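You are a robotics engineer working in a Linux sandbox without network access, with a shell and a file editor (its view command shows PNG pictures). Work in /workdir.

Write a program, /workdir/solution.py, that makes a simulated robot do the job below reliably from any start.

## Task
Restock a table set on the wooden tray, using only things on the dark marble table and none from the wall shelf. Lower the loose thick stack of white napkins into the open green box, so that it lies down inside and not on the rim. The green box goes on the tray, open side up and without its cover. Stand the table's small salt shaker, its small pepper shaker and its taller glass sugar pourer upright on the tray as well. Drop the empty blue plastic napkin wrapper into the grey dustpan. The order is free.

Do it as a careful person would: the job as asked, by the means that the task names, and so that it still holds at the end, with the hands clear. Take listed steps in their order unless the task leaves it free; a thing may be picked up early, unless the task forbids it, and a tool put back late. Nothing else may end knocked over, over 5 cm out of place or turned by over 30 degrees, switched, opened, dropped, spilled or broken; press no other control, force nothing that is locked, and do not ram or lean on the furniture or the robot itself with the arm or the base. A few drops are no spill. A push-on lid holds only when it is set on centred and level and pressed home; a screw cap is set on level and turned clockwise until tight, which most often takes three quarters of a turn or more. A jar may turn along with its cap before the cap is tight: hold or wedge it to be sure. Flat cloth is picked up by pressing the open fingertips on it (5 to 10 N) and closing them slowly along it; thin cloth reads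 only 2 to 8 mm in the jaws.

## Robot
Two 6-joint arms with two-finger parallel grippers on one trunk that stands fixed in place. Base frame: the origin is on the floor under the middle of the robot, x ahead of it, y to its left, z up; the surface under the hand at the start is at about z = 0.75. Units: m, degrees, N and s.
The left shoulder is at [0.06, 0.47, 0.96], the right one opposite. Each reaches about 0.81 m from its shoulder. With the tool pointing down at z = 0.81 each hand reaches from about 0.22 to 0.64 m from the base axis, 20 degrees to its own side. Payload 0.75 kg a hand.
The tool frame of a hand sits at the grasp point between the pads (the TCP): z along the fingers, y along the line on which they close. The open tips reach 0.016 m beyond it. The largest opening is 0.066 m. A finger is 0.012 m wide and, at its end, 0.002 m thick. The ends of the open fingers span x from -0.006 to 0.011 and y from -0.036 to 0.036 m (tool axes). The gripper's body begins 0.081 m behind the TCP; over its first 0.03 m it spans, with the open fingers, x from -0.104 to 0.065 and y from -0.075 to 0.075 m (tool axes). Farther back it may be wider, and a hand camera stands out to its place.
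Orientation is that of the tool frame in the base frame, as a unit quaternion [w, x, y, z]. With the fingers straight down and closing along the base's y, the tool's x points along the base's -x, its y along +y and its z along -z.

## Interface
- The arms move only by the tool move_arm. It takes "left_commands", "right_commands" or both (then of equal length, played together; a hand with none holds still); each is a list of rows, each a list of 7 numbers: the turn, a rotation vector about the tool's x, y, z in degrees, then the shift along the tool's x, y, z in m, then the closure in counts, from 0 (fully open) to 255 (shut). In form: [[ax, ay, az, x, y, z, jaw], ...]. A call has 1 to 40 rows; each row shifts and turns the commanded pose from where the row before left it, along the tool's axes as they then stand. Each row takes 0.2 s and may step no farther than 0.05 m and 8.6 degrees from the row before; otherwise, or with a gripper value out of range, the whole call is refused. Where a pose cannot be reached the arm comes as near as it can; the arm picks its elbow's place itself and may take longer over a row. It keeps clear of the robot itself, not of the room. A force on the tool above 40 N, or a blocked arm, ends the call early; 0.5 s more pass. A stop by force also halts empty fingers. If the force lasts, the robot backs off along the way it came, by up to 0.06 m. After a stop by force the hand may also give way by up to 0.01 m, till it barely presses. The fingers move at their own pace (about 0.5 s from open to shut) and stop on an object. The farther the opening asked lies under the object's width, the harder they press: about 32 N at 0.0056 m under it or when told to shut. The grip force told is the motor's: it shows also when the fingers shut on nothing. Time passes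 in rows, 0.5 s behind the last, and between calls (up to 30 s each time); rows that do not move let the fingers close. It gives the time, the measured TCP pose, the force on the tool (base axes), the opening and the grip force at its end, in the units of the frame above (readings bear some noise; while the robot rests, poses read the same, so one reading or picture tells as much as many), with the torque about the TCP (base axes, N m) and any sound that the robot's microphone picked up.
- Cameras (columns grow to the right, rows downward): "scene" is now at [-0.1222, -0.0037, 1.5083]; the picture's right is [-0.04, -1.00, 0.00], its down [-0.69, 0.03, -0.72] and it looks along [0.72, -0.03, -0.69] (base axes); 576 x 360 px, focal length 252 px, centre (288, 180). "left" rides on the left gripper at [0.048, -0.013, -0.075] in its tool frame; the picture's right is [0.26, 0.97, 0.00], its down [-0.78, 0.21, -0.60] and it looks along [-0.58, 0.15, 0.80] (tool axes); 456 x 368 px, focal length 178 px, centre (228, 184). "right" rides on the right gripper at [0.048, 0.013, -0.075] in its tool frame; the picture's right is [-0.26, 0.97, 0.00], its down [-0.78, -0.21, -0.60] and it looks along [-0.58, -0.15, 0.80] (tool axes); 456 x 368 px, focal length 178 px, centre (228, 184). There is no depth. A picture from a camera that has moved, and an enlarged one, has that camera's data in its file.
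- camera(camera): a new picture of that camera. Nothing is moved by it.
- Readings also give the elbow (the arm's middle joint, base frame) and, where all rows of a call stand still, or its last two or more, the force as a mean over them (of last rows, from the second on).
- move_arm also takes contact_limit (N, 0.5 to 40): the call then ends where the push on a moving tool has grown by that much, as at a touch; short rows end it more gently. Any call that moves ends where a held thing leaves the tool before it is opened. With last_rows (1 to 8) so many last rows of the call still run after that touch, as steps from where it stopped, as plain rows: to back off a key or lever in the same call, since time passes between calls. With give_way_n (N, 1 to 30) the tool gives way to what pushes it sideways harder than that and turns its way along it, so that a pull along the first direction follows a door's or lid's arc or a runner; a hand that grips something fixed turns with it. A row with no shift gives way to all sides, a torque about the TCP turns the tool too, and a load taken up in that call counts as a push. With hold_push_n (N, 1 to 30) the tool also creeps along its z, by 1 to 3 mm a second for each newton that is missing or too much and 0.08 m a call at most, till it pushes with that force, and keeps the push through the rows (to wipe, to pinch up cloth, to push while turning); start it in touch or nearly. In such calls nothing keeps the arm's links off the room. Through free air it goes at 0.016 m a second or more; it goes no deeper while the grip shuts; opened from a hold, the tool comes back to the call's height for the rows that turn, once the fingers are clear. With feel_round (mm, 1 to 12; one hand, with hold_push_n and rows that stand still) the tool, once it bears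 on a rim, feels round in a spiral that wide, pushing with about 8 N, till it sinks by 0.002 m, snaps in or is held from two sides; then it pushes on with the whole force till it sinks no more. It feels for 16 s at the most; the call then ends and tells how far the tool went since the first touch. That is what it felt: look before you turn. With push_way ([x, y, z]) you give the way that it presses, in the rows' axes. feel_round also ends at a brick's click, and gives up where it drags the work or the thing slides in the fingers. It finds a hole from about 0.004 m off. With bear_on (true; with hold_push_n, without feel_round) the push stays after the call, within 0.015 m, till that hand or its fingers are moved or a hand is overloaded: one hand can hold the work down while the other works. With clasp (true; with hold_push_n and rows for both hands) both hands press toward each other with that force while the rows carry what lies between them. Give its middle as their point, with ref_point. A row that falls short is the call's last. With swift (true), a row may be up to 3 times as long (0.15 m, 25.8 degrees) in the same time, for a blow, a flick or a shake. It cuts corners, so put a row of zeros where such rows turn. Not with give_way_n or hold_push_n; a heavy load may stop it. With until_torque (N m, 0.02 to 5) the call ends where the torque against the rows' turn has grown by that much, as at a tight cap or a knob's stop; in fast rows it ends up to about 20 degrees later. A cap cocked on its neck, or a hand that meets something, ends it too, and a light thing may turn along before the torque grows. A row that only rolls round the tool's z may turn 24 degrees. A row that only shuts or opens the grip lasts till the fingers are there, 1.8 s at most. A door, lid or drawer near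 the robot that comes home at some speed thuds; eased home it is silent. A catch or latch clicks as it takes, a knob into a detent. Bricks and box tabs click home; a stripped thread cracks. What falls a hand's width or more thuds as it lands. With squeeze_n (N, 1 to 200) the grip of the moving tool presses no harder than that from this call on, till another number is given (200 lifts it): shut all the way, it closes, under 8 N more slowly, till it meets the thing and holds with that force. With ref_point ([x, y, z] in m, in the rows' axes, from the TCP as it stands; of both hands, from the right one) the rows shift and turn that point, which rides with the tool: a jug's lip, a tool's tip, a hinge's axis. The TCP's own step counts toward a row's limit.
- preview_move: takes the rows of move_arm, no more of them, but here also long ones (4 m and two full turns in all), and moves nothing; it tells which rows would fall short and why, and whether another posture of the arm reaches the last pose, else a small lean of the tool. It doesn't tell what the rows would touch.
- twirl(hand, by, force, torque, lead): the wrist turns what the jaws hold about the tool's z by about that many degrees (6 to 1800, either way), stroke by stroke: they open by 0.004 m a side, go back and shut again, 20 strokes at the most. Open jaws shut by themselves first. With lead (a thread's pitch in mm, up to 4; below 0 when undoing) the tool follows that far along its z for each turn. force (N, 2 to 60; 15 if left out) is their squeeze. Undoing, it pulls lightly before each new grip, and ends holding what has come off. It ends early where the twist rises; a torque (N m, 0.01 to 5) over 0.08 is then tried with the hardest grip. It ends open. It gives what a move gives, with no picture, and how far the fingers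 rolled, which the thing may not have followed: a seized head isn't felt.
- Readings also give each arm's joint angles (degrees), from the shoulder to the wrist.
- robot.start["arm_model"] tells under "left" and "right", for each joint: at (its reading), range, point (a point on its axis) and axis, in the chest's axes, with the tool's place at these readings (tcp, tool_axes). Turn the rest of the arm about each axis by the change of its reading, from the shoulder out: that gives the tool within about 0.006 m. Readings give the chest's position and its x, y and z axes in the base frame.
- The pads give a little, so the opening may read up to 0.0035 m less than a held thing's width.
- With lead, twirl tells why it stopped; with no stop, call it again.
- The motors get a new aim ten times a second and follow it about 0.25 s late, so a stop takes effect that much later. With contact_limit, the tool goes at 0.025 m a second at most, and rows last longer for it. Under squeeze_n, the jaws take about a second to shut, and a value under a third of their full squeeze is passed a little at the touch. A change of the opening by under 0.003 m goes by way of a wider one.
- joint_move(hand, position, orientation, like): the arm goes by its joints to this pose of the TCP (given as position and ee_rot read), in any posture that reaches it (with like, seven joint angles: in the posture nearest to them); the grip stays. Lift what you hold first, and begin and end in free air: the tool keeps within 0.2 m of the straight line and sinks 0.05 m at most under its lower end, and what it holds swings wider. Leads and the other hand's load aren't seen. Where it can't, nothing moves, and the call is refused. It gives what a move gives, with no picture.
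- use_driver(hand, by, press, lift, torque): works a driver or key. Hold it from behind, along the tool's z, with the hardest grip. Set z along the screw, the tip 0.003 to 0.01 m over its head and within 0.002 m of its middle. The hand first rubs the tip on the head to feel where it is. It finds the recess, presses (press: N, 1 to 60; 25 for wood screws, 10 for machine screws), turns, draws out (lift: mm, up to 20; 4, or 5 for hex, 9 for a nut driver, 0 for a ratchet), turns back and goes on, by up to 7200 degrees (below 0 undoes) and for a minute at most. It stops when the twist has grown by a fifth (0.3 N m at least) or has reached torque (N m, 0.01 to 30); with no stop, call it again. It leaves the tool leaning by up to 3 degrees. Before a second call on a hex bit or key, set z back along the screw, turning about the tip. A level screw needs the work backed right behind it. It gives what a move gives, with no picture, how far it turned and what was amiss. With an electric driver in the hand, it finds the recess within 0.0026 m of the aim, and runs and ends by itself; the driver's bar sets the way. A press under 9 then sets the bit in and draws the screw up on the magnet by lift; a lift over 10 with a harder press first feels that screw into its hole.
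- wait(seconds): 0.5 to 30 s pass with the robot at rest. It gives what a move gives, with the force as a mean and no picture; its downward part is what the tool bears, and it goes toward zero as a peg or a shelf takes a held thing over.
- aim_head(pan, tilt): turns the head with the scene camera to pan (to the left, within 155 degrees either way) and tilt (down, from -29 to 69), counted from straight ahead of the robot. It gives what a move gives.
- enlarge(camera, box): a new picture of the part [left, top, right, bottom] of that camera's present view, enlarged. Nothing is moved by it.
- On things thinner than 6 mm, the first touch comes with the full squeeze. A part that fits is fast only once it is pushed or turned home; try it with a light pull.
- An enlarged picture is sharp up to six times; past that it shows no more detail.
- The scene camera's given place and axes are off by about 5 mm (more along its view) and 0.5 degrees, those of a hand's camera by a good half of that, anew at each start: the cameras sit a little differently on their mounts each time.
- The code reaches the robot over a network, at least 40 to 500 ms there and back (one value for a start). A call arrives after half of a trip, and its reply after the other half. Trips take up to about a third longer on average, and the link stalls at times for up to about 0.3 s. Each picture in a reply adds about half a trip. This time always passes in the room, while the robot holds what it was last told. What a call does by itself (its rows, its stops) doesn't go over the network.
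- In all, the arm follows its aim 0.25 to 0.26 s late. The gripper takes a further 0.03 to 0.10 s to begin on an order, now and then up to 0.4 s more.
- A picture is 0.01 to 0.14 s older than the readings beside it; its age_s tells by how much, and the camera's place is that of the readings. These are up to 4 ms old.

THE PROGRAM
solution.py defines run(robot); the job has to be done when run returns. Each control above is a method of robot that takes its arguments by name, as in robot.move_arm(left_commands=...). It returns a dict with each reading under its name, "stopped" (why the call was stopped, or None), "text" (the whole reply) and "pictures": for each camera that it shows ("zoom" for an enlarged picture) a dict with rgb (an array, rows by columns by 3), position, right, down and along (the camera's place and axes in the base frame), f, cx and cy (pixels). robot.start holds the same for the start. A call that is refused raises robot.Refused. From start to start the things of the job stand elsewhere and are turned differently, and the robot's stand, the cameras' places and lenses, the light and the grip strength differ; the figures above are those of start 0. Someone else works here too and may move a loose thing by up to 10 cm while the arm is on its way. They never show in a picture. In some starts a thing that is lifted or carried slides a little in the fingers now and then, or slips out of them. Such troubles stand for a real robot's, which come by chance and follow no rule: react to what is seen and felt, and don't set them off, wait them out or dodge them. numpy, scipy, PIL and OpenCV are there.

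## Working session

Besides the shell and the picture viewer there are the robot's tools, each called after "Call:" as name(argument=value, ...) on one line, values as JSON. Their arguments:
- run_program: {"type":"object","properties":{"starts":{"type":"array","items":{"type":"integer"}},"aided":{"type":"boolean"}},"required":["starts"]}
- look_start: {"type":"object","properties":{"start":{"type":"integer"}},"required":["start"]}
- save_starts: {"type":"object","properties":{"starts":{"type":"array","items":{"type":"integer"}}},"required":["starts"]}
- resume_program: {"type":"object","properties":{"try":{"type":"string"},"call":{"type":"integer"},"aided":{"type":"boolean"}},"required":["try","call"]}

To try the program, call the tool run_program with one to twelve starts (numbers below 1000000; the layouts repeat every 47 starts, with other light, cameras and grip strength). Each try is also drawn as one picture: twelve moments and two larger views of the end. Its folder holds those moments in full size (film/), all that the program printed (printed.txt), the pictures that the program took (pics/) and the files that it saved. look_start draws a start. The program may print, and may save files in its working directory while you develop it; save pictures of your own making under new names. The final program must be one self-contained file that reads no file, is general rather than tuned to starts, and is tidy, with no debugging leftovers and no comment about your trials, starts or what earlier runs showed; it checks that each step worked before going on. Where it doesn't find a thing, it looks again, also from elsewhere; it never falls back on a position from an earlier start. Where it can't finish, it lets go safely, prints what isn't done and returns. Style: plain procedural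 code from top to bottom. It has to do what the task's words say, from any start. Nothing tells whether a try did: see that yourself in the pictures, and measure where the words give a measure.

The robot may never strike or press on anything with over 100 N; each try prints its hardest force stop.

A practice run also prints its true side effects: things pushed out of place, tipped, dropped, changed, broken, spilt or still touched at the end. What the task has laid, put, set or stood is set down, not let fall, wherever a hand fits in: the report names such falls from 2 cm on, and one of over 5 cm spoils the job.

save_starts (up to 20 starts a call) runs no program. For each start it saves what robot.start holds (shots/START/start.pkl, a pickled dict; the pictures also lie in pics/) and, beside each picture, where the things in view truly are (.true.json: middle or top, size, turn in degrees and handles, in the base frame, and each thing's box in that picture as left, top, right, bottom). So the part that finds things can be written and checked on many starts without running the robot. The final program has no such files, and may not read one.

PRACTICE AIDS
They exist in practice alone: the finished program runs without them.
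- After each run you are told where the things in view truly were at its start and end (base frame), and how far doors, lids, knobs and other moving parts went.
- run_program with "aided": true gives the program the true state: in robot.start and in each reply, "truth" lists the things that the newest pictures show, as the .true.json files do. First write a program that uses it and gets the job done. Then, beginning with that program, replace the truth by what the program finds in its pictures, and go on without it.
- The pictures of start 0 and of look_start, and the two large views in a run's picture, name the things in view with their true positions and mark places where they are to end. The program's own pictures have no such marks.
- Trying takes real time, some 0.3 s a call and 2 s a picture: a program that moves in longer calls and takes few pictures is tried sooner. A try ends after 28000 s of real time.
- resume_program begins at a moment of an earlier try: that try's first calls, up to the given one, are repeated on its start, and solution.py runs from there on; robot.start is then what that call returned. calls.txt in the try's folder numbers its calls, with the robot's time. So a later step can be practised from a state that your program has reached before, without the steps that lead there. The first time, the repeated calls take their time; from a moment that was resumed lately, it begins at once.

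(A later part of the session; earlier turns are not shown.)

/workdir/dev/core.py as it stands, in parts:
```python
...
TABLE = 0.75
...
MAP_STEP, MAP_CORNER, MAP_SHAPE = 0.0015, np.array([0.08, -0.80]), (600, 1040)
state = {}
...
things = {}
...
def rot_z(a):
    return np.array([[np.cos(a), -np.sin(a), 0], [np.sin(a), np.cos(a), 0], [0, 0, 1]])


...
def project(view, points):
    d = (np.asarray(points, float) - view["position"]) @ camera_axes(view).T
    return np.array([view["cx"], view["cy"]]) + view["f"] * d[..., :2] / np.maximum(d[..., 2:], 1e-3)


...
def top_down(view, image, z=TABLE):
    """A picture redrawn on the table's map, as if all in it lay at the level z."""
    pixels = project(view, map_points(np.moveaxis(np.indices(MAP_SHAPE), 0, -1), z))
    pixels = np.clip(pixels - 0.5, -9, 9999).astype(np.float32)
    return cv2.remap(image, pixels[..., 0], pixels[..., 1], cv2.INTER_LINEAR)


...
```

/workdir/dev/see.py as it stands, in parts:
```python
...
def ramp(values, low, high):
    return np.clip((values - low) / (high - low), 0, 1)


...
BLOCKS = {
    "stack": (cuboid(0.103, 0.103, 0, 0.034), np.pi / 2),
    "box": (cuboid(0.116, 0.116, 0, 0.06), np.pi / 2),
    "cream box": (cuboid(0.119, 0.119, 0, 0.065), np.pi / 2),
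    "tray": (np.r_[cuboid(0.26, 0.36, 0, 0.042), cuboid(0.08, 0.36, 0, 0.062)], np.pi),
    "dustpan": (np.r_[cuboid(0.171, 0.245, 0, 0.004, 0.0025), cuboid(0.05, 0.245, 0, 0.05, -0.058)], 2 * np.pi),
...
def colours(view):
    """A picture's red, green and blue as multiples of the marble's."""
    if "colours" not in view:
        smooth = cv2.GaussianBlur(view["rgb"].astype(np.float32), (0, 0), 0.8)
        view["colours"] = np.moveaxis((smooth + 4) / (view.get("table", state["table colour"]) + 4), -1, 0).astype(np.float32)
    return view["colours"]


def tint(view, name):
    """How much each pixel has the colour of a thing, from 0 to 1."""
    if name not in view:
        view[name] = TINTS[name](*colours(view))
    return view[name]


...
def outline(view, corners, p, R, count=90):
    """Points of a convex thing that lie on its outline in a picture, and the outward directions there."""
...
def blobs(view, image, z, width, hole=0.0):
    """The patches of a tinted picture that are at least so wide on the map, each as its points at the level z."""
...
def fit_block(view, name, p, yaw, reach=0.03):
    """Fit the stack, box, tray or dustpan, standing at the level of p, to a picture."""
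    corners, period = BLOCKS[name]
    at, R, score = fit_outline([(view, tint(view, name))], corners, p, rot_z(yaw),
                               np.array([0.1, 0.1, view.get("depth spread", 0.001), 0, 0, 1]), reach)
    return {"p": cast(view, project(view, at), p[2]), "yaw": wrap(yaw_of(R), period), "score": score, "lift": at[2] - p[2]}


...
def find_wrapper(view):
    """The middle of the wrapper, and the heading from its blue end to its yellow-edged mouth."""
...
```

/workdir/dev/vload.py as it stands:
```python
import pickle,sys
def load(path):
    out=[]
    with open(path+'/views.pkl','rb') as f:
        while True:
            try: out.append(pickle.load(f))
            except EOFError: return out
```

```bash
cd /workdir && grep -v "^locate\|jar scores" runs/019_start5/log.txt | cut -c1-170 | sed -n '12,200p'
```

```text
[11] t=20.0 r p=[ 0.3332 -0.1051  0.9729] err=[ 3.2 -5.1 -7.1] rot=1.4 F=[-10. -14.  -5.] open=0.066 grip=0.1 
[13] t=24.1 r p=[ 0.3295 -0.2657  0.9752] err=[-0.5  4.3 -4.8] rot=0.5 F=[15.  9.  2.] open=0.066 grip=0.0 
[15] t=27.6 r p=[ 0.4198 -0.4005  0.9795] err=[-0.2 -0.5 -0.5] rot=0.8 F=[14.  2.  2.] open=0.066 grip=0.1 
mount right [-2.   1.9 -2.3] 0.4828207287556341
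[17] t=34.5 r p=[ 0.2206 -0.4887  1.0609] err=[0.6 1.3 0.9] rot=1.0 F=[10. -0.  7.] open=0.066 grip=0.0 
[18] t=38.2 l p=[0.3305 0.1023 0.9721] err=[ 0.5  2.3 -7.9] rot=1.7 F=[-12.  15.  -7.] open=0.0662 grip=0.0 
[20] t=42.3 l p=[0.3334 0.2702 0.9737] err=[ 3.4  0.2 -6.3] rot=0.7 F=[15. -8. -0.] open=0.0662 grip=0.1 
[22] t=45.8 l p=[0.4157 0.401  0.9825] err=[-4.3  1.   2.5] rot=0.5 F=[16. -4.  3.] open=0.0662 grip=0.1 
mount left [ 5.2 -1.7 -3.3] 0.4419914318035665
[24] found dustpan head [0.638 0.318 0.75 ] -1 s=0.84 vs truth [-1. 11.] -0.1
[25] found wrapper head [0.522 0.539 0.75 ] 104 s=1.00 vs truth [-11.  18.]
wrapper in pan -120 218
===== wrapper 0
[27] t=57.1 l p=[0.51   0.5133 0.8685] err=[2.5 0.7 0.5] rot=0.6 F=[ 2. -1.  4.] open=0.0662 grip=0.1 
[29] found wrapper head [0.519 0.533 0.75 ] 111 s=1.00 vs truth [-14.  12.]
[30] t=60.9 l p=[0.5081 0.5138 0.8088] err=[0.6 1.3 0.8] rot=0.2 F=[4. 1. 6.] open=0.0662 grip=0.0 
[31] t=63.0 l p=[0.5083 0.5115 0.7691] err=[ 0.8 -1.1  1.1] rot=0.2 F=[5. 2. 6.] open=0.0662 grip=0.0 
[32] t=66.7 l p=[0.5082 0.5114 0.7689] jaws F=[-0.  1.  8.] open=0.0019 grip=23.3 
[33] t=69.0 l p=[0.5054 0.5135 0.8593] err=[-2.   0.9 -8.7] rot=1.1 F=[ -2.   1. -10.] open=0.0019 grip=23.0 
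[34] found dustpan head [0.638 0.318 0.75 ] -1 s=0.83 vs truth [-1. 11.] -0.1
[35] t=73.2 l p=[0.6361 0.29   0.8746] err=[ 0.6 -1.7  6.6] rot=0.8 F=[-19.   7.   0.] open=0.0019 grip=23.4 
[37] t=75.8 l p=[0.6378 0.2934 0.8134] err=[2.3 1.7 0.4] rot=0.3 F=[ 7. -3.  5.] open=0.0019 grip=23.1 
[39] t=79.3 l p=[0.6361 0.2952 0.8062] jaws F=[ 5. -2.  4.] open=0.0658 grip=0.1 
[40] t=82.0 l p=[0.628  0.2982 0.9205] err=[-0.3  0.5 -5.4] rot=0.9 F=[-4.  0. -9.] open=0.0658 grip=0.1 
[41] t=86.8 l p=[0.2154 0.4901 1.0607] err=[-4.6  0.1  0.7] rot=2.3 F=[11.  0.  6.] open=0.0658 grip=0.1 
[42] found dustpan head [0.639 0.319 0.75 ] -1 s=0.70 vs truth [-0. 12.] -0.1
[43] found wrapper head [0.659 0.337 0.75 ] 105 s=1.00 vs truth [-1. 38.]
wrapper in pan 20 18
[44] found tray head [ 0.559 -0.082  0.75 ] -1 s=0.90 vs truth [-1.  9.] 0.1
[45] found pourer head [ 0.316 -0.322  0.75 ] 0 s=0.76 vs truth [-1.  7.]
===== pourer 0
plan pourer 1.8 [30.  89.9 10.9]
[47] t=95.4 r p=[ 0.3157 -0.3698  0.9589] err=[-0.3  0.1 -0.2] rot=0.5 F=[13. -0.  0.] open=0.066 grip=0.1 
[48] found pourer hand [ 0.316 -0.322  0.75 ] 0 s=0.79 vs truth [-1.  7.]
[49] t=98.4 r p=[ 0.3181 -0.3459  0.9197] err=[ 2.1 -1.5  3.9] rot=0.6 F=[ 1. -2.  7.] open=0.066 grip=0.1 
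[50] t=99.5 r p=[ 0.3165 -0.3435  0.9146] err=[ 0.5  0.9 -1.2] rot=0.1 F=[ 0. -0.  6.] open=0.066 grip=0.1 
[51] found pourer hand None 
[52] found pourer head [ 0.291 -0.412  0.75 ] 0 s=0.56 vs truth [-1.  7.]
[53] found tray head [ 0.559 -0.082  0.75 ] -1 s=0.90 vs truth [-1.  9.] 0.0
[54] found pourer hand None 
[55] found pourer head [ 0.291 -0.412  0.75 ] 0 s=0.57 vs truth [-1.  7.]
===== pourer 1
plan pourer 2.2 [30.  89.1 10.9]
[56] t=107.5 r p=[ 0.2909 -0.4588  0.9572] err=[ 0.6  0.6 -1.9] rot=0.9 F=[  2.   0. -10.] open=0.066 grip=0.0 
[57] found pourer hand [ 0.29  -0.412  0.75 ] 0 s=0.73 vs truth [-2.  7.]
[58] t=110.6 r p=[ 0.2898 -0.4369  0.9187] err=[ 0.1 -2.5  2.9] rot=0.3 F=[ 0. -2.  8.] open=0.066 grip=0.2 
[59] t=111.7 r p=[ 0.2886 -0.433   0.9144] err=[-1.1  1.4 -1.4] rot=0.4 F=[-0. -2.  7.] open=0.066 grip=0.0 
[60] found pourer hand [ 0.291 -0.414  0.75 ] 0 s=0.75 vs truth [-1.  5.]
[61] t=114.5 r p=[ 0.2903 -0.4309  0.9076] err=[-0.4  0.5  0.5] rot=0.5 F=[ 0. -2.  8.] open=0.066 grip=0.1 
[62] t=116.6 r p=[ 0.2907 -0.4135  0.8705] err=[-0.3 -2.1 -2. ] rot=0.3 F=[ 1. -2.  7.] open=0.066 grip=0.1 
[63] t=118.9 r p=[ 0.291  -0.4132  0.8701] jaws F=[ 1. -3. 10.] open=0.054 grip=22.4 
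[65] t=125.3 r p=[ 0.6243 -0.1957  0.9366] err=[2.8 1.6 2.5] rot=0.4 F=[5. 2. 3.] open=0.054 grip=22.5 
[67] found tray head [ 0.558 -0.082  0.75 ] -1 s=0.83 vs truth [-2.  9.] 0.1
[68] t=129.1 r p=[ 0.6209 -0.1978  0.8995] err=[-0.6 -0.6  0.4] rot=0.4 F=[3. 3. 2.] open=0.054 grip=22.6 
[69] t=130.9 r p=[ 0.6233 -0.1977  0.8818] err=[ 1.8 -0.5  5.7] rot=1.0 F=[-6. -3.  6.] open=0.054 grip=22.9 
[70] t=132.2 r p=[ 0.6239 -0.1982  0.8819] err=[ 2.4 -0.9  5.8] rot=0.9 F=[-20. -11.   3.] open=0.054 grip=22.7 
[71] t=134.5 r p=[ 0.6236 -0.1971  0.8783] jaws F=[-12.  -7.   3.] open=0.066 grip=0.1 
[72] t=136.6 r p=[ 0.5984 -0.2016  0.9549] err=[ -1.8   0.2 -10.2] rot=1.3 F=[ 1. -0. -9.] open=0.066 grip=0.2 
[74] found tray head [ 0.559 -0.082  0.75 ] -1 s=0.83 vs truth [-1.  9.] 0.1
[75] found pourer hand [ 0.627 -0.199  0.759] 0 s=0.80 vs truth [-2. 10.]
[77] found tray head [ 0.559 -0.082  0.75 ] -1 s=0.82 vs truth [-1.  9.] 0.1
[78] found salt head [ 0.343 -0.12   0.75 ] 0 s=0.90 vs truth [-3.  8.]
===== salt 0
plan salt 2.0 [ 20.    6.1 -12.9]
[79] t=146.8 r p=[ 0.3139 -0.1222  0.9163] err=[2.1 0.6 1.3] rot=1.2 F=[ 8. 15. -3.] open=0.066 grip=0.0 
[80] found salt hand [ 0.342 -0.12   0.75 ] 0 s=0.85 vs truth [-4.  7.]
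[81] t=149.8 r p=[ 0.3302 -0.1222  0.8735] err=[ 2.  -0.7  5.5] rot=0.6 F=[1. 3. 6.] open=0.066 grip=0.1 
[82] t=150.8 r p=[ 0.3276 -0.1226  0.8665] err=[-0.7 -1.  -1.5] rot=0.2 F=[2. 3. 7.] open=0.066 grip=0.2 
[83] found salt hand [ 0.344 -0.119  0.75 ] 0 s=0.82 vs truth [-3.  8.]
[84] t=153.5 r p=[ 0.3322 -0.1225  0.8564] err=[-0.5 -2.3 -2.3] rot=0.4 F=[ -8. -12.   3.] open=0.066 grip=0.2 
[85] t=154.6 r p=[ 0.3327 -0.1201  0.8576] err=[ 0.  0. -1.] rot=0.2 F=[ -5. -10.  -1.] open=0.066 grip=0.0 
[86] t=156.5 r p=[ 0.3467 -0.1186  0.8225] err=[0.4 0.1 1.5] rot=0.2 F=[ -6. -10.   5.] open=0.066 grip=0.0 
[87] t=158.8 r p=[ 0.3473 -0.1182  0.8217] jaws F=[ -8. -11.   4.] open=0.0352 grip=22.5 
[88] t=162.7 r p=[ 0.5567 -0.1582  0.88  ] err=[-4.2  1.4 -5.7] rot=1.1 F=[4. 3. 5.] open=0.0352 grip=22.4 
[90] found tray head [ 0.559 -0.083  0.75 ] -1 s=0.90 vs truth [-1.  8.] 0.1
[91] t=165.8 r p=[ 0.561  -0.1595  0.8509] err=[-0.1  0.2  0.2] rot=0.2 F=[4. 3. 4.] open=0.0352 grip=23.0 
[92] t=167.7 r p=[ 0.5634 -0.1599  0.831 ] err=[ 2.3 -0.3  3.2] rot=0.5 F=[1. 2. 9.] open=0.0352 grip=22.5 
[93] t=170.2 r p=[ 0.5626 -0.1607  0.8257] jaws F=[1. 2. 6.] open=0.0522 grip=0.0 
[94] t=172.5 r p=[ 0.5462 -0.1575  0.906 ] err=[-0.8 -0.1 -8.2] rot=1.4 F=[-0. -2. -9.] open=0.0522 grip=0.0 
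[96] found tray head [ 0.559 -0.082  0.75 ] -1 s=0.90 vs truth [-1.  9.] 0.0
[97] found salt hand [ 0.56  -0.159  0.759] 0 s=0.65 vs truth [-3. 12.]
[99] found tray head [ 0.559 -0.083  0.75 ] -1 s=0.90 vs truth [-1.  8.] 0.1
[100] found pepper head [ 0.234 -0.103  0.75 ] 0 s=0.88 vs truth [-3.  7.]
===== pepper 0
plan pepper 2.1 [10.   4.6 62.4]
[101] t=182.6 r p=[ 0.2213 -0.1058  0.9191] err=[ 1.2 -1.6  0.1] rot=2.2 F=[ 5. 16. -3.] open=0.066 grip=0.1 
[102] found pepper hand [ 0.235 -0.103  0.75 ] 0 s=0.64 vs truth [-2.  7.]
[103] t=185.6 r p=[ 0.23   -0.1034  0.8755] err=[0.7 0.5 5.8] rot=1.0 F=[-0.  3.  6.] open=0.066 grip=0.0 
[104] t=186.7 r p=[ 0.2288 -0.1045  0.8678] err=[-0.5 -0.6 -1.9] rot=0.7 F=[ -4. -14.   1.] open=0.066 grip=0.0 
[105] found pepper hand [ 0.237 -0.103  0.75 ] 0 s=0.71 vs truth [0. 7.]
[106] t=189.4 r p=[ 0.2337 -0.1005  0.8622] err=[0.7 2.8 2.3] rot=0.7 F=[-0.  4.  8.] open=0.066 grip=0.0 
[107] t=190.5 r p=[ 0.2337 -0.1031  0.8594] err=[ 0.7  0.2 -0.5] rot=0.3 F=[1. 2. 5.] open=0.066 grip=0.1 
[108] t=192.4 r p=[ 0.2402 -0.103   0.8208] err=[ 0.3 -0.2  0.3] rot=0.3 F=[0. 2. 6.] open=0.066 grip=0.1 
[109] t=194.7 r p=[ 0.2403 -0.103   0.8196] jaws F=[-1. -0.  6.] open=0.0351 grip=22.5 
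[111] t=200.9 r p=[ 0.4941 -0.1913  0.8835] err=[-0.1  1.2 -0. ] rot=0.3 F=[-17. -10.  -2.] open=0.0351 grip=22.7 
[113] found tray head [ 0.559 -0.083  0.75 ] -1 s=0.89 vs truth [-1.  8.] 0.1
[114] t=204.4 r p=[ 0.495  -0.1914  0.8481] err=[ 0.7  1.3 -0.5] rot=0.4 F=[4. 2. 5.] open=0.0351 grip=23.1 
[115] t=206.3 r p=[ 0.4944 -0.1915  0.828 ] err=[0.1 1.1 2.4] rot=0.2 F=[-8. -5.  7.] open=0.0351 grip=22.9 
[116] t=208.8 r p=[ 0.4939 -0.1918  0.825 ] jaws F=[-4. -2.  5.] open=0.0523 grip=0.0 
[117] t=211.1 r p=[ 0.491  -0.1997  0.9087] err=[ 0.7 -1.1 -6. ] rot=0.8 F=[ -1.  -0. -10.] open=0.0523 grip=0.0 
[119] found tray head [ 0.559 -0.083  0.75 ] -1 s=0.91 vs truth [-1.  8.] 0.0
[120] found pepper hand [ 0.492 -0.196  0.759] 0 s=0.61 vs truth [-2.  8.]
[121] found box head [0.342 0.053 0.75 ] 15 s=1.00 vs truth [-2.  8.] 0.9
overhang None
>> check stack-box [ 26. 235. -13.] top 0.784 box [0.344, 0.045, 0.78] 104.0 0 open 0.0658 [ 1. -0. -0.]
[124] found stack head [0.368 0.289 0.75 ] 7 s=1.00 vs truth [-2.  9.]
===== stack 0
[125] t=221.8 r p=[ 0.2151 -0.4894  1.0607] err=[-4.9  0.6  0.7] rot=2.2 F=[10. -1.  7.] open=0.0641 grip=0.1 
plan stack 1.6 [-90.  276.6 284.9]
[126] t=225.7 l p=[0.3677 0.3493 0.8396] err=[ 3.  -1.2  1.2] rot=0.8 F=[-11.  -1.   7.] open=0.0597 grip=0.1 
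[128] found stack head [0.368 0.289 0.75 ] 7 s=1.00 vs truth [-2.  9.]
[129] t=229.3 l p=[0.3644 0.3502 0.8083] err=[-0.4 -0.3 -0. ] rot=0.5 F=[ 4. -2.  6.] open=0.0597 grip=0.1 
[130] t=231.0 l p=[0.3641 0.3508 0.7869] err=[-0.6  0.4 -1.4] rot=0.4 F=[-10.   0.  11.] open=0.06 grip=0.0 
[131] t=232.7 l p=[0.3655 0.3328 0.7875] err=[-1.3  0.3 -0.9] rot=0.6 F=[-8.  1.  3.] open=0.0597 grip=0.1 
[132] t=234.8 l p=[0.3679 0.3387 0.7803] err=[ 1.9 -0.7  1.7] rot=0.5 F=[-11.  -2.   9.] open=0.036 grip=0.0 
[133] t=237.5 l p=[0.3696 0.3389 0.7817] jaws F=[-9. -1.  9.] open=0.0216 grip=21.5 
>> gripped stack-box [ 28. 229. -10.] top 0.792 box [0.344, 0.045, 0.78] 104.0 0 open 0.0216 [-9. -1.  9.]
[135] t=239.4 l p=[0.358  0.34   0.7823] err=[-1.5  1.1 -3.4] rot=0.4 F=[ 12.   0. -12.] open=0.0216 grip=21.7 
[136] t=243.7 l p=[0.3205 0.1566 0.9078] err=[-2.4  2.7 -5.1] rot=1.4 F=[-10.  10.  -1.] open=0.0211 grip=21.0 
[138] found box head [0.342 0.052 0.75 ] 14 s=0.70 vs truth [-2.  7.] -0.1
[140] found box head [0.342 0.052 0.75 ] 14 s=1.00 vs truth [-2.  7.] 0.1
>> air 0.96 open 0.0211 turn [ 1.  -4.9 -0.1] shift [ 9.1 -0.7  5. ] c err [-0.3 -1.3  1.5]
[141] t=249.7 l p=[0.3381 0.0993 0.9037] err=[-0.9 -0.3 -1.2] rot=0.3 F=[-10.  13.  -2.] open=0.0211 grip=20.9 
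[143] found box head [0.342 0.053 0.75 ] 15 s=0.98 vs truth [-2.  8.] 0.8
>> air 0.98 open 0.0211 turn [-0.1 -0.   0.1] shift [-0.3 -0.1 -0.2] c err [-0.7 -1.5  1.2]
[144] t=253.2 l p=[0.3397 0.099  0.8994] err=[ 0.8 -0.8  0.5] rot=0.2 F=[-0.  1.  5.] open=0.0211 grip=20.7 
>> over stack-box [ 0.  7. 78.] top 0.897 box [0.344, 0.045, 0.78] 104.0 0 open 0.0211 [-0.  1.  5.]
[146] t=257.1 l p=[0.3395 0.0959 0.8556] err=[ 0.1 -2.   1.7] rot=0.3 F=[ 2. -2.  6.] open=0.0211 grip=21.5 
>> 0.006 0.023 stack-box [ 0.  3. 33.] top 0.852 box [0.344, 0.045, 0.78] 104.0 0 open 0.0211 [ 2. -2.  6.]
[148] t=258.9 l p=[0.3428 0.0929 0.8496] err=[ 1.4  2.7 -1.3] rot=0.4 F=[-9. 13.  3.] open=0.0211 grip=21.0 
>> -0.002 0.02 stack-box [ 3.  0. 27.] top 0.847 box [0.344, 0.045, 0.78] 104.0 0 open 0.0211 [-9. 13.  3.]
[150] t=261.4 l p=[0.3409 0.0883 0.8326] err=[-0.6 -1.9 -0.3] rot=0.3 F=[ 2. -3.  6.] open=0.0211 grip=21.3 
>> -0.002 0.002 stack-box [ 1. -1. 11.] top 0.83 box [0.345, 0.042, 0.78] 105.0 0 open 0.0211 [ 2. -3.  6.]
[152] t=264.2 l p=[0.342  0.0846 0.8348] err=[ 0.1 -0.   0.7] rot=0.2 F=[-10.  14.   1.] open=0.0353 grip=0.1 
>> opened stack-box [  0.   2. -11.] top 0.786 box [0.345, 0.041, 0.78] 105.0 0 open 0.0353 [-10.  14.   1.]
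[154] t=267.4 l p=[0.3343 0.1182 0.9119] err=[ 0.6  2.6 -6.2] rot=0.5 F=[ 11. -14.  -4.] open=0.0353 grip=0.0 
[156] found box head [0.343 0.048 0.75 ] 16 s=1.00 vs truth [-2.  7.] 0.6
overhang -0.006017634111543345
>> check stack-box [  0.   2. -11.] top 0.786 box [0.345, 0.041, 0.78] 105.0 0 open 0.0353 [ 11. -14.  -4.]
[159] found tray head [ 0.559 -0.082  0.75 ] -1 s=0.82 vs truth [-1.  9.] 0.1
[161] found box head [0.343 0.048 0.75 ] 16 s=1.00 vs truth [-2.  7.] 0.6
===== box 0
plan box 8.6 right -1 [30.  15.6 -0.9] [-0.028   0.0767]
[162] t=278.5 l p=[0.2184 0.4902 1.0596] err=[-1.6  0.2 -0.4] rot=1.8 F=[ 3. -0. -9.] open=0.066 grip=0.0 
[163] t=283.4 r p=[ 0.3603 -0.0114  0.8482] err=[ 1.7 -5.  -9.7] rot=1.3 F=[ -6. -15.   2.] open=0.0302 grip=0.0 
[165] found box head [0.343 0.048 0.75 ] 15 s=1.00 vs truth [-2.  7.] 0.5
[166] t=286.5 r p=[ 0.3591 -0.006   0.8383] err=[0.4 0.3 0.5] rot=0.2 F=[2. 3. 6.] open=0.0302 grip=0.0 
[167] t=288.2 r p=[ 0.3587 -0.0058  0.8082] err=[0.  0.5 0.3] rot=0.1 F=[2. 4. 5.] open=0.0302 grip=0.0 
[168] t=290.5 r p=[ 0.358  -0.0058  0.8068] jaws F=[-0. -1.  5.] open=0.0016 grip=22.8 
[169] t=294.5 r p=[ 0.5293 -0.0593  0.8849] err=[-1.2  2.1 -5.9] rot=0.7 F=[-10. -11.   2.] open=0.0016 grip=22.3 
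[171] found tray head [ 0.559 -0.083  0.75 ] -1 s=0.93 vs truth [-1.  8.] 0.0
    {'name': 'spare napkin box', 'centre': [0.532, -0.014, 0.857], 'yaw': 89.0, 'tilt': 1, 'foot_top_z': [0.826, 0.888]}
[173] t=297.9 r p=[ 0.53   -0.0613  0.8715] err=[-0.4  0.4  0.7] rot=0.1 F=[2. 5. 4.] open=0.0016 grip=22.5 
[174] t=301.2 r p=[ 0.533  -0.0626  0.8171] err=[ 2.6 -0.8  4.2] rot=0.7 F=[5. 7. 6.] open=0.0016 grip=22.8 
[175] t=303.7 r p=[ 0.5327 -0.0634  0.8144] jaws F=[2. 3. 4.] open=0.0253 grip=0.1 
[176] t=305.8 r p=[ 0.5065 -0.0601  0.8953] err=[-2.6  3.1 -6. ] rot=0.7 F=[ 7.  8. -6.] open=0.0253 grip=0.0 
[178] t=311.4 r p=[ 0.2208 -0.4908  1.0601] err=[ 0.8 -0.8  0.1] rot=0.3 F=[-1. -2.  5.] open=0.0658 grip=0.0 
[179] found tray head [ 0.559 -0.082  0.75 ] -1 s=0.91 vs truth [-1.  9.] 0.1
[180] found box head [ 0.82  -0.037  0.75 ] 0 s=0.80 vs truth [283. -20.] 1.0
===== box 1
plan box 38.7 right -1 [30.   0.  -0.9] [-0.028   0.0767]
[182] t=319.5 r p=[ 0.7017 -0.204   0.8584] err=[-118.6 -110.1    0.5] rot=3.4 F=[-1.  0. -2.] open=0.03 grip=0.0 
[184] found box head None 
[184] found box hand [ 0.802 -0.049  0.75 ] -0 s=0.60 vs truth [265. -32.] 0.7
[186] found tray head [ 0.559 -0.082  0.75 ] -1 s=0.91 vs truth [-1.  9.] 0.1
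[188] found box head None 
[188] found box hand None 
[190] t=331.1 r p=[ 0.2176 -0.4902  1.0586] err=[-2.4 -0.2 -1.4] rot=0.6 F=[10. -1.  6.] open=0.0657 grip=0.1 
[197] found box head [ 0.82  -0.038  0.75 ] -0 s=0.51 vs truth [283. -21.] 0.6
===== box 2
plan box 38.7 right -1 [30.  -0.4 -0.9] [-0.028   0.0767]
[199] t=344.0 r p=[ 0.7057 -0.1628  0.9105] err=[-113.9  -68.5   52.7] rot=6.6 F=[-17. -11.  15.] open=0.0297 grip=0.1 STOP stopped in row 7 (right hand): the force on th
[201] found tray head [ 0.559 -0.082  0.75 ] -1 s=0.92 vs truth [-1.  9.] 0.1
[203] found box head None 
[203] found box hand [ 0.817 -0.04   0.75 ] -1 s=0.59 vs truth [280. -23.] 0.5
[205] t=354.4 r p=[ 0.2189 -0.4911  1.0598] err=[-1.1 -1.1 -0.2] rot=0.4 F=[ -8.  -0. -10.] open=0.0662 grip=0.1 
```

View /workdir/runs/019_start5/film.png

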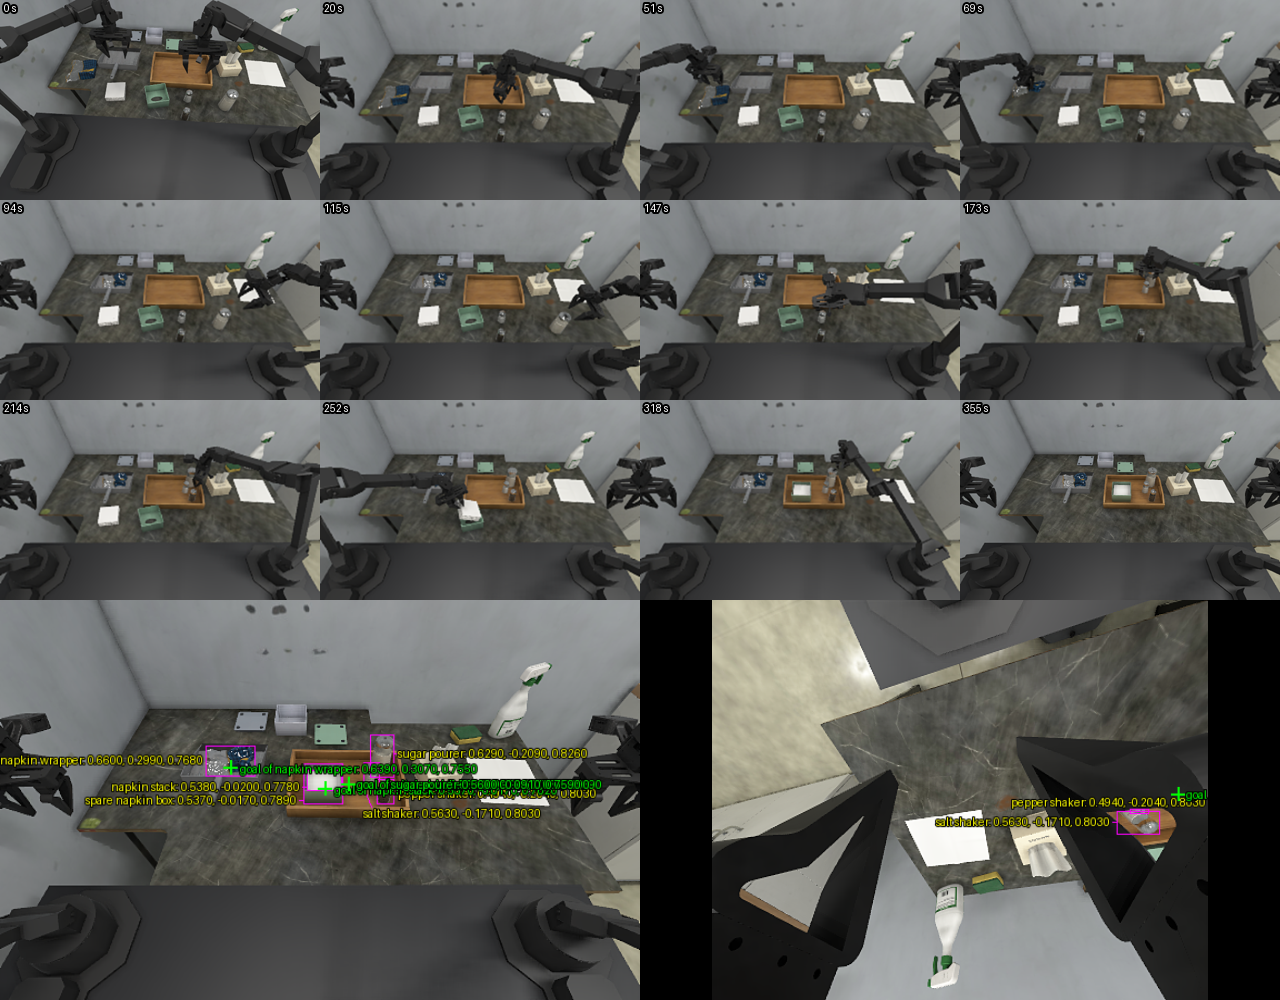

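```bash
cd /workdir && cat > dev/off.py <<'E'
import sys; sys.path.insert(0,'/workdir/dev')
from vload import *
for f in ('core','see','plan'): exec(open(f'/workdir/dev/{f}.py').read())
np.set_printoptions(precision=3,suppress=True,linewidth=200)
def log(*a): pass
NAME={'stack':'napkin stack','box':'spare napkin box','tray':'tray_top','dustpan':'dustpan_top','wrapper':'napkin wrapper','pourer':'sugar pourer','salt':'salt shaker','pepper':'pepper shaker'}
def use(r):
    state['table colour']=r['colour']; things.clear(); things.update(r['things']); return r['views'][0]
def draw(v,shape=None,p=None,R=None,t=None):
    im=v['rgb'][...,::-1].copy() if t is None else cv2.cvtColor((tint(v,t)*255).astype(np.uint8),cv2.COLOR_GRAY2BGR)
    if 'hidden' in v: im[v['hidden']]=im[v['hidden']]//2+np.uint8([40,0,0])
    if shape is not None:
        pts,_=outline(v,shape,p,R)
        for u in project(v,p+pts@R.T): cv2.circle(im,tuple(np.clip(u,-9,9999).astype(int)),1,(0,0,255),-1)
    return im
def sheet(ims,n=2,w=576,h=360):
    ims=[cv2.resize(i,(w,h),interpolation=cv2.INTER_AREA) for i in ims]
    while len(ims)%n: ims.append(ims[0]*0)
    cv2.imwrite('/workdir/dev/g.png',np.vstack([np.hstack(ims[i:i+n]) for i in range(0,len(ims),n)]))
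E
cat > dev/t1.py <<'E'
exec(open('/workdir/dev/off.py').read())
ims=[]
rs=load('runs/019_start5')
r=[x for x in rs if x['n']==180][0]; v=use(r); t=r['truth']['spare napkin box']
p=np.r_[np.array(t['centre'][:2])+[-.002,.008],.759]; R=rot_z(np.radians(t['yaw']))
ims+=[draw(v,BLOCKS['box'][0],p,R),draw(v,t='box')]
print(fit_block(v,'box',p,np.radians(t['yaw']),.015))
for q in ([-.058,0,.045],[.055,0,.05],[0,.055,.05],[0,-.055,.05],[0,0,.037]):
    u=project(v,p+q).astype(int); print(q,v['rgb'][u[1],u[0]],colours(v)[:,u[1],u[0]])
rs=load('runs/019_start7')
for r in [x for x in rs if x['tag']=='spot wrapper'][2:3]:
    v=use(r); ims+=[draw(v),draw(v,t='wrapper')]
sheet(ims)
E
python3 dev/t1.py; grep "wrapper\|dustpan\|STOP\|=====\|>>\|box" runs/019_start7/log.txt | cut -c1-150 | head -70
```

```text
{'p': array([ 0.534, -0.009,  0.759]), 'yaw': np.float64(-0.022261738551210275), 'score': np.float64(0.4777777777777778), 'lift': np.float64(-0.015178067354963298)}
[-0.058, 0, 0.045] [111 120  91] [1.43  1.561 1.335]
[0.055, 0, 0.05] [112 132 112] [1.425 1.688 1.603]
[0, 0.055, 0.05] [88 88 69] [1.196 1.236 1.106]
[0, -0.055, 0.05] [174 182 172] [2.022 2.163 2.251]
[0, 0, 0.037] [244 240 238] [3.033 3.032 3.333]
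[10] found dustpan head [0.602 0.246 0.75 ] -0 s=0.74 vs truth [2. 6.] -0.1
[10] found box head [0.298 0.045 0.75 ] -3 s=1.00 vs truth [2. 1.] -0.8
[10] found cream box head [ 0.601 -0.438  0.75 ] 8 s=0.62 
[10] found wrapper head [0.528 0.477 0.75 ] 104 s=1.00 vs truth [-5.  6.]
[24] found dustpan head [0.602 0.245 0.75 ] 0 s=0.74 vs truth [2. 5.] 0.0
[25] found wrapper head [0.527 0.477 0.75 ] 105 s=1.00 vs truth [-6.  6.]
wrapper in pan -75 232
===== wrapper 0
[28] found wrapper head [0.523 0.47  0.75 ] 114 s=1.00 vs truth [-10.  -1.]
[33] found dustpan head [0.602 0.245 0.75 ] -0 s=0.77 vs truth [2. 5.] -0.0
[41] found dustpan head [0.602 0.245 0.75 ] 0 s=0.57 vs truth [2. 5.] 0.1
[42] found wrapper head None 
[49] found wrapper head [0.629 0.185 0.75 ] -119 s=1.00 vs truth [  9. -53.]
wrapper in pan 27 -60
===== wrapper 1
[52] found wrapper head [0.628 0.184 0.75 ] -118 s=1.00 vs truth [  8. -54.]
[63] found dustpan head [0.602 0.245 0.75 ] 0 s=0.60 vs truth [2. 5.] 0.1
[65] found wrapper head [0.63 0.18 0.75] -85 s=1.00 vs truth [ 20. -60.]
wrapper in pan 28 -66
===== wrapper 2
[68] found wrapper head [0.624 0.187 0.75 ] -100 s=1.00 vs truth [ 14. -53.]
[79] found dustpan head [0.602 0.246 0.75 ] -0 s=0.56 vs truth [2. 6.] -0.0
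[81] found wrapper head [0.624 0.186 0.75 ] -103 s=1.00 vs truth [ 14. -54.]
wrapper in pan 22 -60
===== pourer 0
===== pourer 1
===== salt 0
===== pepper 0
[150] found box head [0.298 0.045 0.75 ] -3 s=1.00 vs truth [2. 1.] -0.7
>> check stack-box [ 74. 186. -13.] top 0.784 box [0.296, 0.044, 0.78] 88.0 0 open 0.066 [ 1.  0. -0.]
===== stack 0
>> gripped stack-box [ 75. 180. -10.] top 0.792 box [0.296, 0.044, 0.78] 88.0 0 open 0.0183 [-4. -1.  8.]
[169] found box head [0.298 0.044 0.75 ] -3 s=0.77 vs truth [2. 0.] -1.0
[171] found box head [0.298 0.044 0.75 ] -3 s=1.00 vs truth [2. 0.] -0.8
>> air 0.92 open 0.0183 turn [-0.1 -4.2 -0.1] shift [6.9 1.  2.8] c err [-1.7 -0.2 -0.3]
[174] found box head [0.298 0.045 0.75 ] -3 s=1.00 vs truth [2. 1.] -0.5
>> air 0.95 open 0.0183 turn [ 0.2 -0.9 -0.1] shift [ 1.1 -0.4  1.1] c err [-1.2 -0.6 -0.2]
>> over stack-box [ 2.  6. 79.] top 0.898 box [0.296, 0.044, 0.78] 88.0 0 open 0.0183 [-9. 12. -1.]
>> 0.006 0.023 stack-box [ 0.  3. 33.] top 0.852 box [0.296, 0.044, 0.78] 88.0 0 open 0.0183 [ 1. -2.  5.]
>> -0.002 0.02 stack-box [ 3. -2. 32.] top 0.851 box [0.296, 0.043, 0.78] 88.0 0 open 0.0183 [-7. 12.  3.]
>> -0.002 0.002 stack-box [ 0. -1. 11.] top 0.83 box [0.296, 0.041, 0.78] 88.0 0 open 0.0183 [ 2. -1.  6.]
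>> opened stack-box [  0.   3. -11.] top 0.786 box [0.296, 0.039, 0.78] 88.0 0 open 0.0358 [-9. 11.  2.]
[187] found box head [0.298 0.04  0.75 ] -2 s=1.00 vs truth [2. 1.] 0.0
>> check stack-box [  0.   3. -11.] top 0.786 box [0.296, 0.039, 0.78] 88.0 0 open 0.0358 [ -2.  -1. -10.]
[192] found box head [0.299 0.04  0.75 ] -2 s=1.00 vs truth [3. 1.] -0.0
===== box 0
plan box 8.7 right -1 [30.  88.  -0.2] [-0.028   0.0767]
[197] found box head [0.299 0.04  0.75 ] -2 s=1.00 vs truth [3. 1.] 0.2
    {'name': 'spare napkin box', 'centre': [0.535, -0.009, 0.858], 'yaw': -1.0, 'tilt': 0, 'foot_top_z': [0.828, 0.888]}
[215] found box head [ 0.824 -0.096  0.75 ] -0 s=0.69 vs truth [293. -83.] 4.0
===== box 1
plan box 38.7 right -1 [30.  -0.  -0.2] [-0.028   0.0767]
[219] found box head None 
[219] found box hand None 
[223] found box head None 
[223] found box hand None 
[232] found box head None 
[234] found box hand None 
[236] found box hand None 
[238] found box hand None 
[240] found box hand None 
[243] found box hand None 
[245] found box hand None 
[247] found box hand None 
[249] found box hand None 
```

View /workdir/dev/g.png

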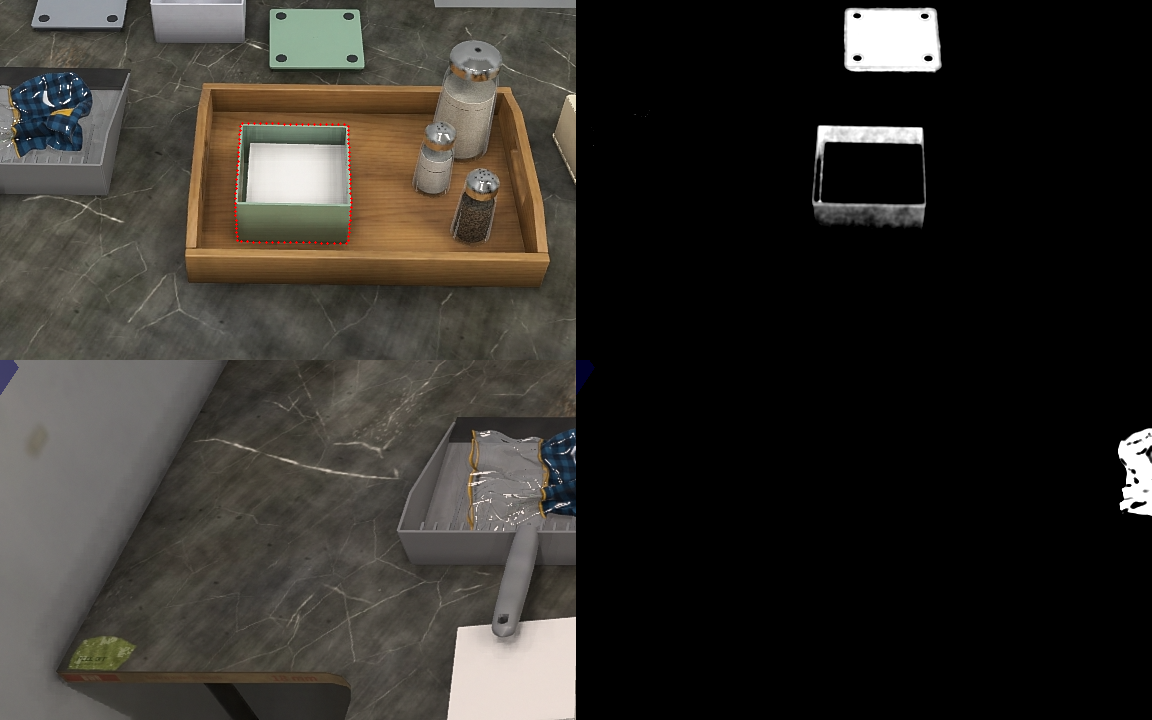

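```bash
cd /workdir && cat > dev/t1.py <<'E'
exec(open('/workdir/dev/off.py').read())
import glob
ims=[]
for d in sorted(glob.glob('runs/01[3-9]*/views.pkl')):
  rs=load(d[:-10])
  for r in [x for x in rs if x['tag'] in('survey','spot wrapper','end')]:
    v=use(r); t=r['truth']['napkin wrapper']; level=TABLE+.014
    P=blobs(v,tint(v,'wrapper'),level,.012)
    if not P: continue
    m=max(P,key=len).mean(0); blue=np.concatenate([p for p in P if np.linalg.norm(p.mean(0)-m)<.13])
    mo=cv2.moments(cv2.convexHull(blue[:,:2].astype(np.float32))); c=np.array([mo['m10'],mo['m01']])/mo['m00']
    off=(r['things']['tray']['p']-r['truth']['tray_top']['top'])[:2] if 'tray' in r['things'] else 0
    f=find_wrapper(v)
    print(d[5:16],r['tag'][:4],r['n'],'blue-truth',((c-off-t['centre'][:2])*1000).round(),'area',round(mo['m00']*1e4),f and ((f['p'][:2]-c)*1000).round(),f and round(np.degrees(f['yaw'])))
    if '019' in d and r['n'] in (10,43,65,29):
        flat=top_down(v,v['rgb'],level); i,j=((c-MAP_CORNER)/MAP_STEP).astype(int); s=np.s_[i-110:i+110,j-110:j+130]
        rr,g,b=colours(v)
        y2=ramp(rr/b,1.25,1.5)*ramp(rr,1.1,1.4)*ramp(rr/g,1.0,1.1)
        ims+=[flat[s][::-1,::-1,::-1]]+[cv2.cvtColor((top_down(v,y.astype(np.float32),level)[s][::-1,::-1]*255).astype(np.uint8),cv2.COLOR_GRAY2BGR) for y in (tint(v,'yellow'),y2)]
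sheet(ims,6,240,220)
E
python3 dev/t1.py
```

```text
013_start15 surv 10 blue-truth [ -6. -35.] area 151 [-10.  36.] 106
013_start7/ surv 10 blue-truth [  1. -32.] area 153 [-9. 36.] 105
014_start10 surv 10 blue-truth [ -1. -34.] area 151 [-10.  36.] 106
014_start11 surv 10 blue-truth [ -2. -30.] area 155 [-9. 37.] 104
014_start12 surv 10 blue-truth [ -2. -34.] area 151 [-10.  37.] 105
014_start13 surv 10 blue-truth [  1. -31.] area 154 [-10.  37.] 105
014_start15 surv 10 blue-truth [ -7. -34.] area 152 [-10.  36.] 106
014_start7/ surv 10 blue-truth [  1. -32.] area 154 [-9. 37.] 104
015_start11 surv 10 blue-truth [ -2. -30.] area 155 [-10.  36.] 105
015_start13 surv 10 blue-truth [  1. -31.] area 154 [-9. 37.] 104
015_start21 surv 10 blue-truth [  4. -34.] area 157 [-13.  30.] 112
015_start5/ surv 10 blue-truth [  0. -26.] area 157 [-9. 36.] 104
016_start5/ surv 10 blue-truth [  0. -26.] area 157 [-11.  35.] 106
017_start11 surv 10 blue-truth [ -2. -30.] area 155 [-10.  36.] 105
017_start5/ surv 10 blue-truth [  0. -26.] area 157 [-10.  36.] 105
019_start5/ surv 10 blue-truth [  0. -26.] area 157 [-9. 37.] 104
019_start5/ spot 25 blue-truth [  0. -27.] area 158 [-10.  36.] 104
019_start5/ spot 29 blue-truth [ -0. -27.] area 157 [-13.  31.] 111
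019_start5/ spot 43 blue-truth [11. -6.] area 37 [-11.  35.] 105
019_start5/ end 206 blue-truth [ 15. -32.] area 105 [-4. 19.] 104
019_start7/ surv 10 blue-truth [  2. -32.] area 154 [-9. 37.] 104
019_start7/ spot 25 blue-truth [  1. -33.] area 154 [-9. 37.] 105
019_start7/ spot 28 blue-truth [  1. -33.] area 152 [-13.  30.] 114
019_start7/ spot 42 blue-truth [15. -9.] area 35 None None
019_start7/ spot 52 blue-truth [ 15. -38.] area 104 [ -8. -18.] -118
019_start7/ spot 65 blue-truth [ 14. -38.] area 97 [  4. -24.] -85
019_start7/ spot 68 blue-truth [ 14. -38.] area 95 [ -2. -16.] -100
019_start7/ spot 81 blue-truth [ 14. -38.] area 96 [ -2. -17.] -103
019_start7/ end 251 blue-truth [ 14. -38.] area 93 [ -0. -41.] -92
```

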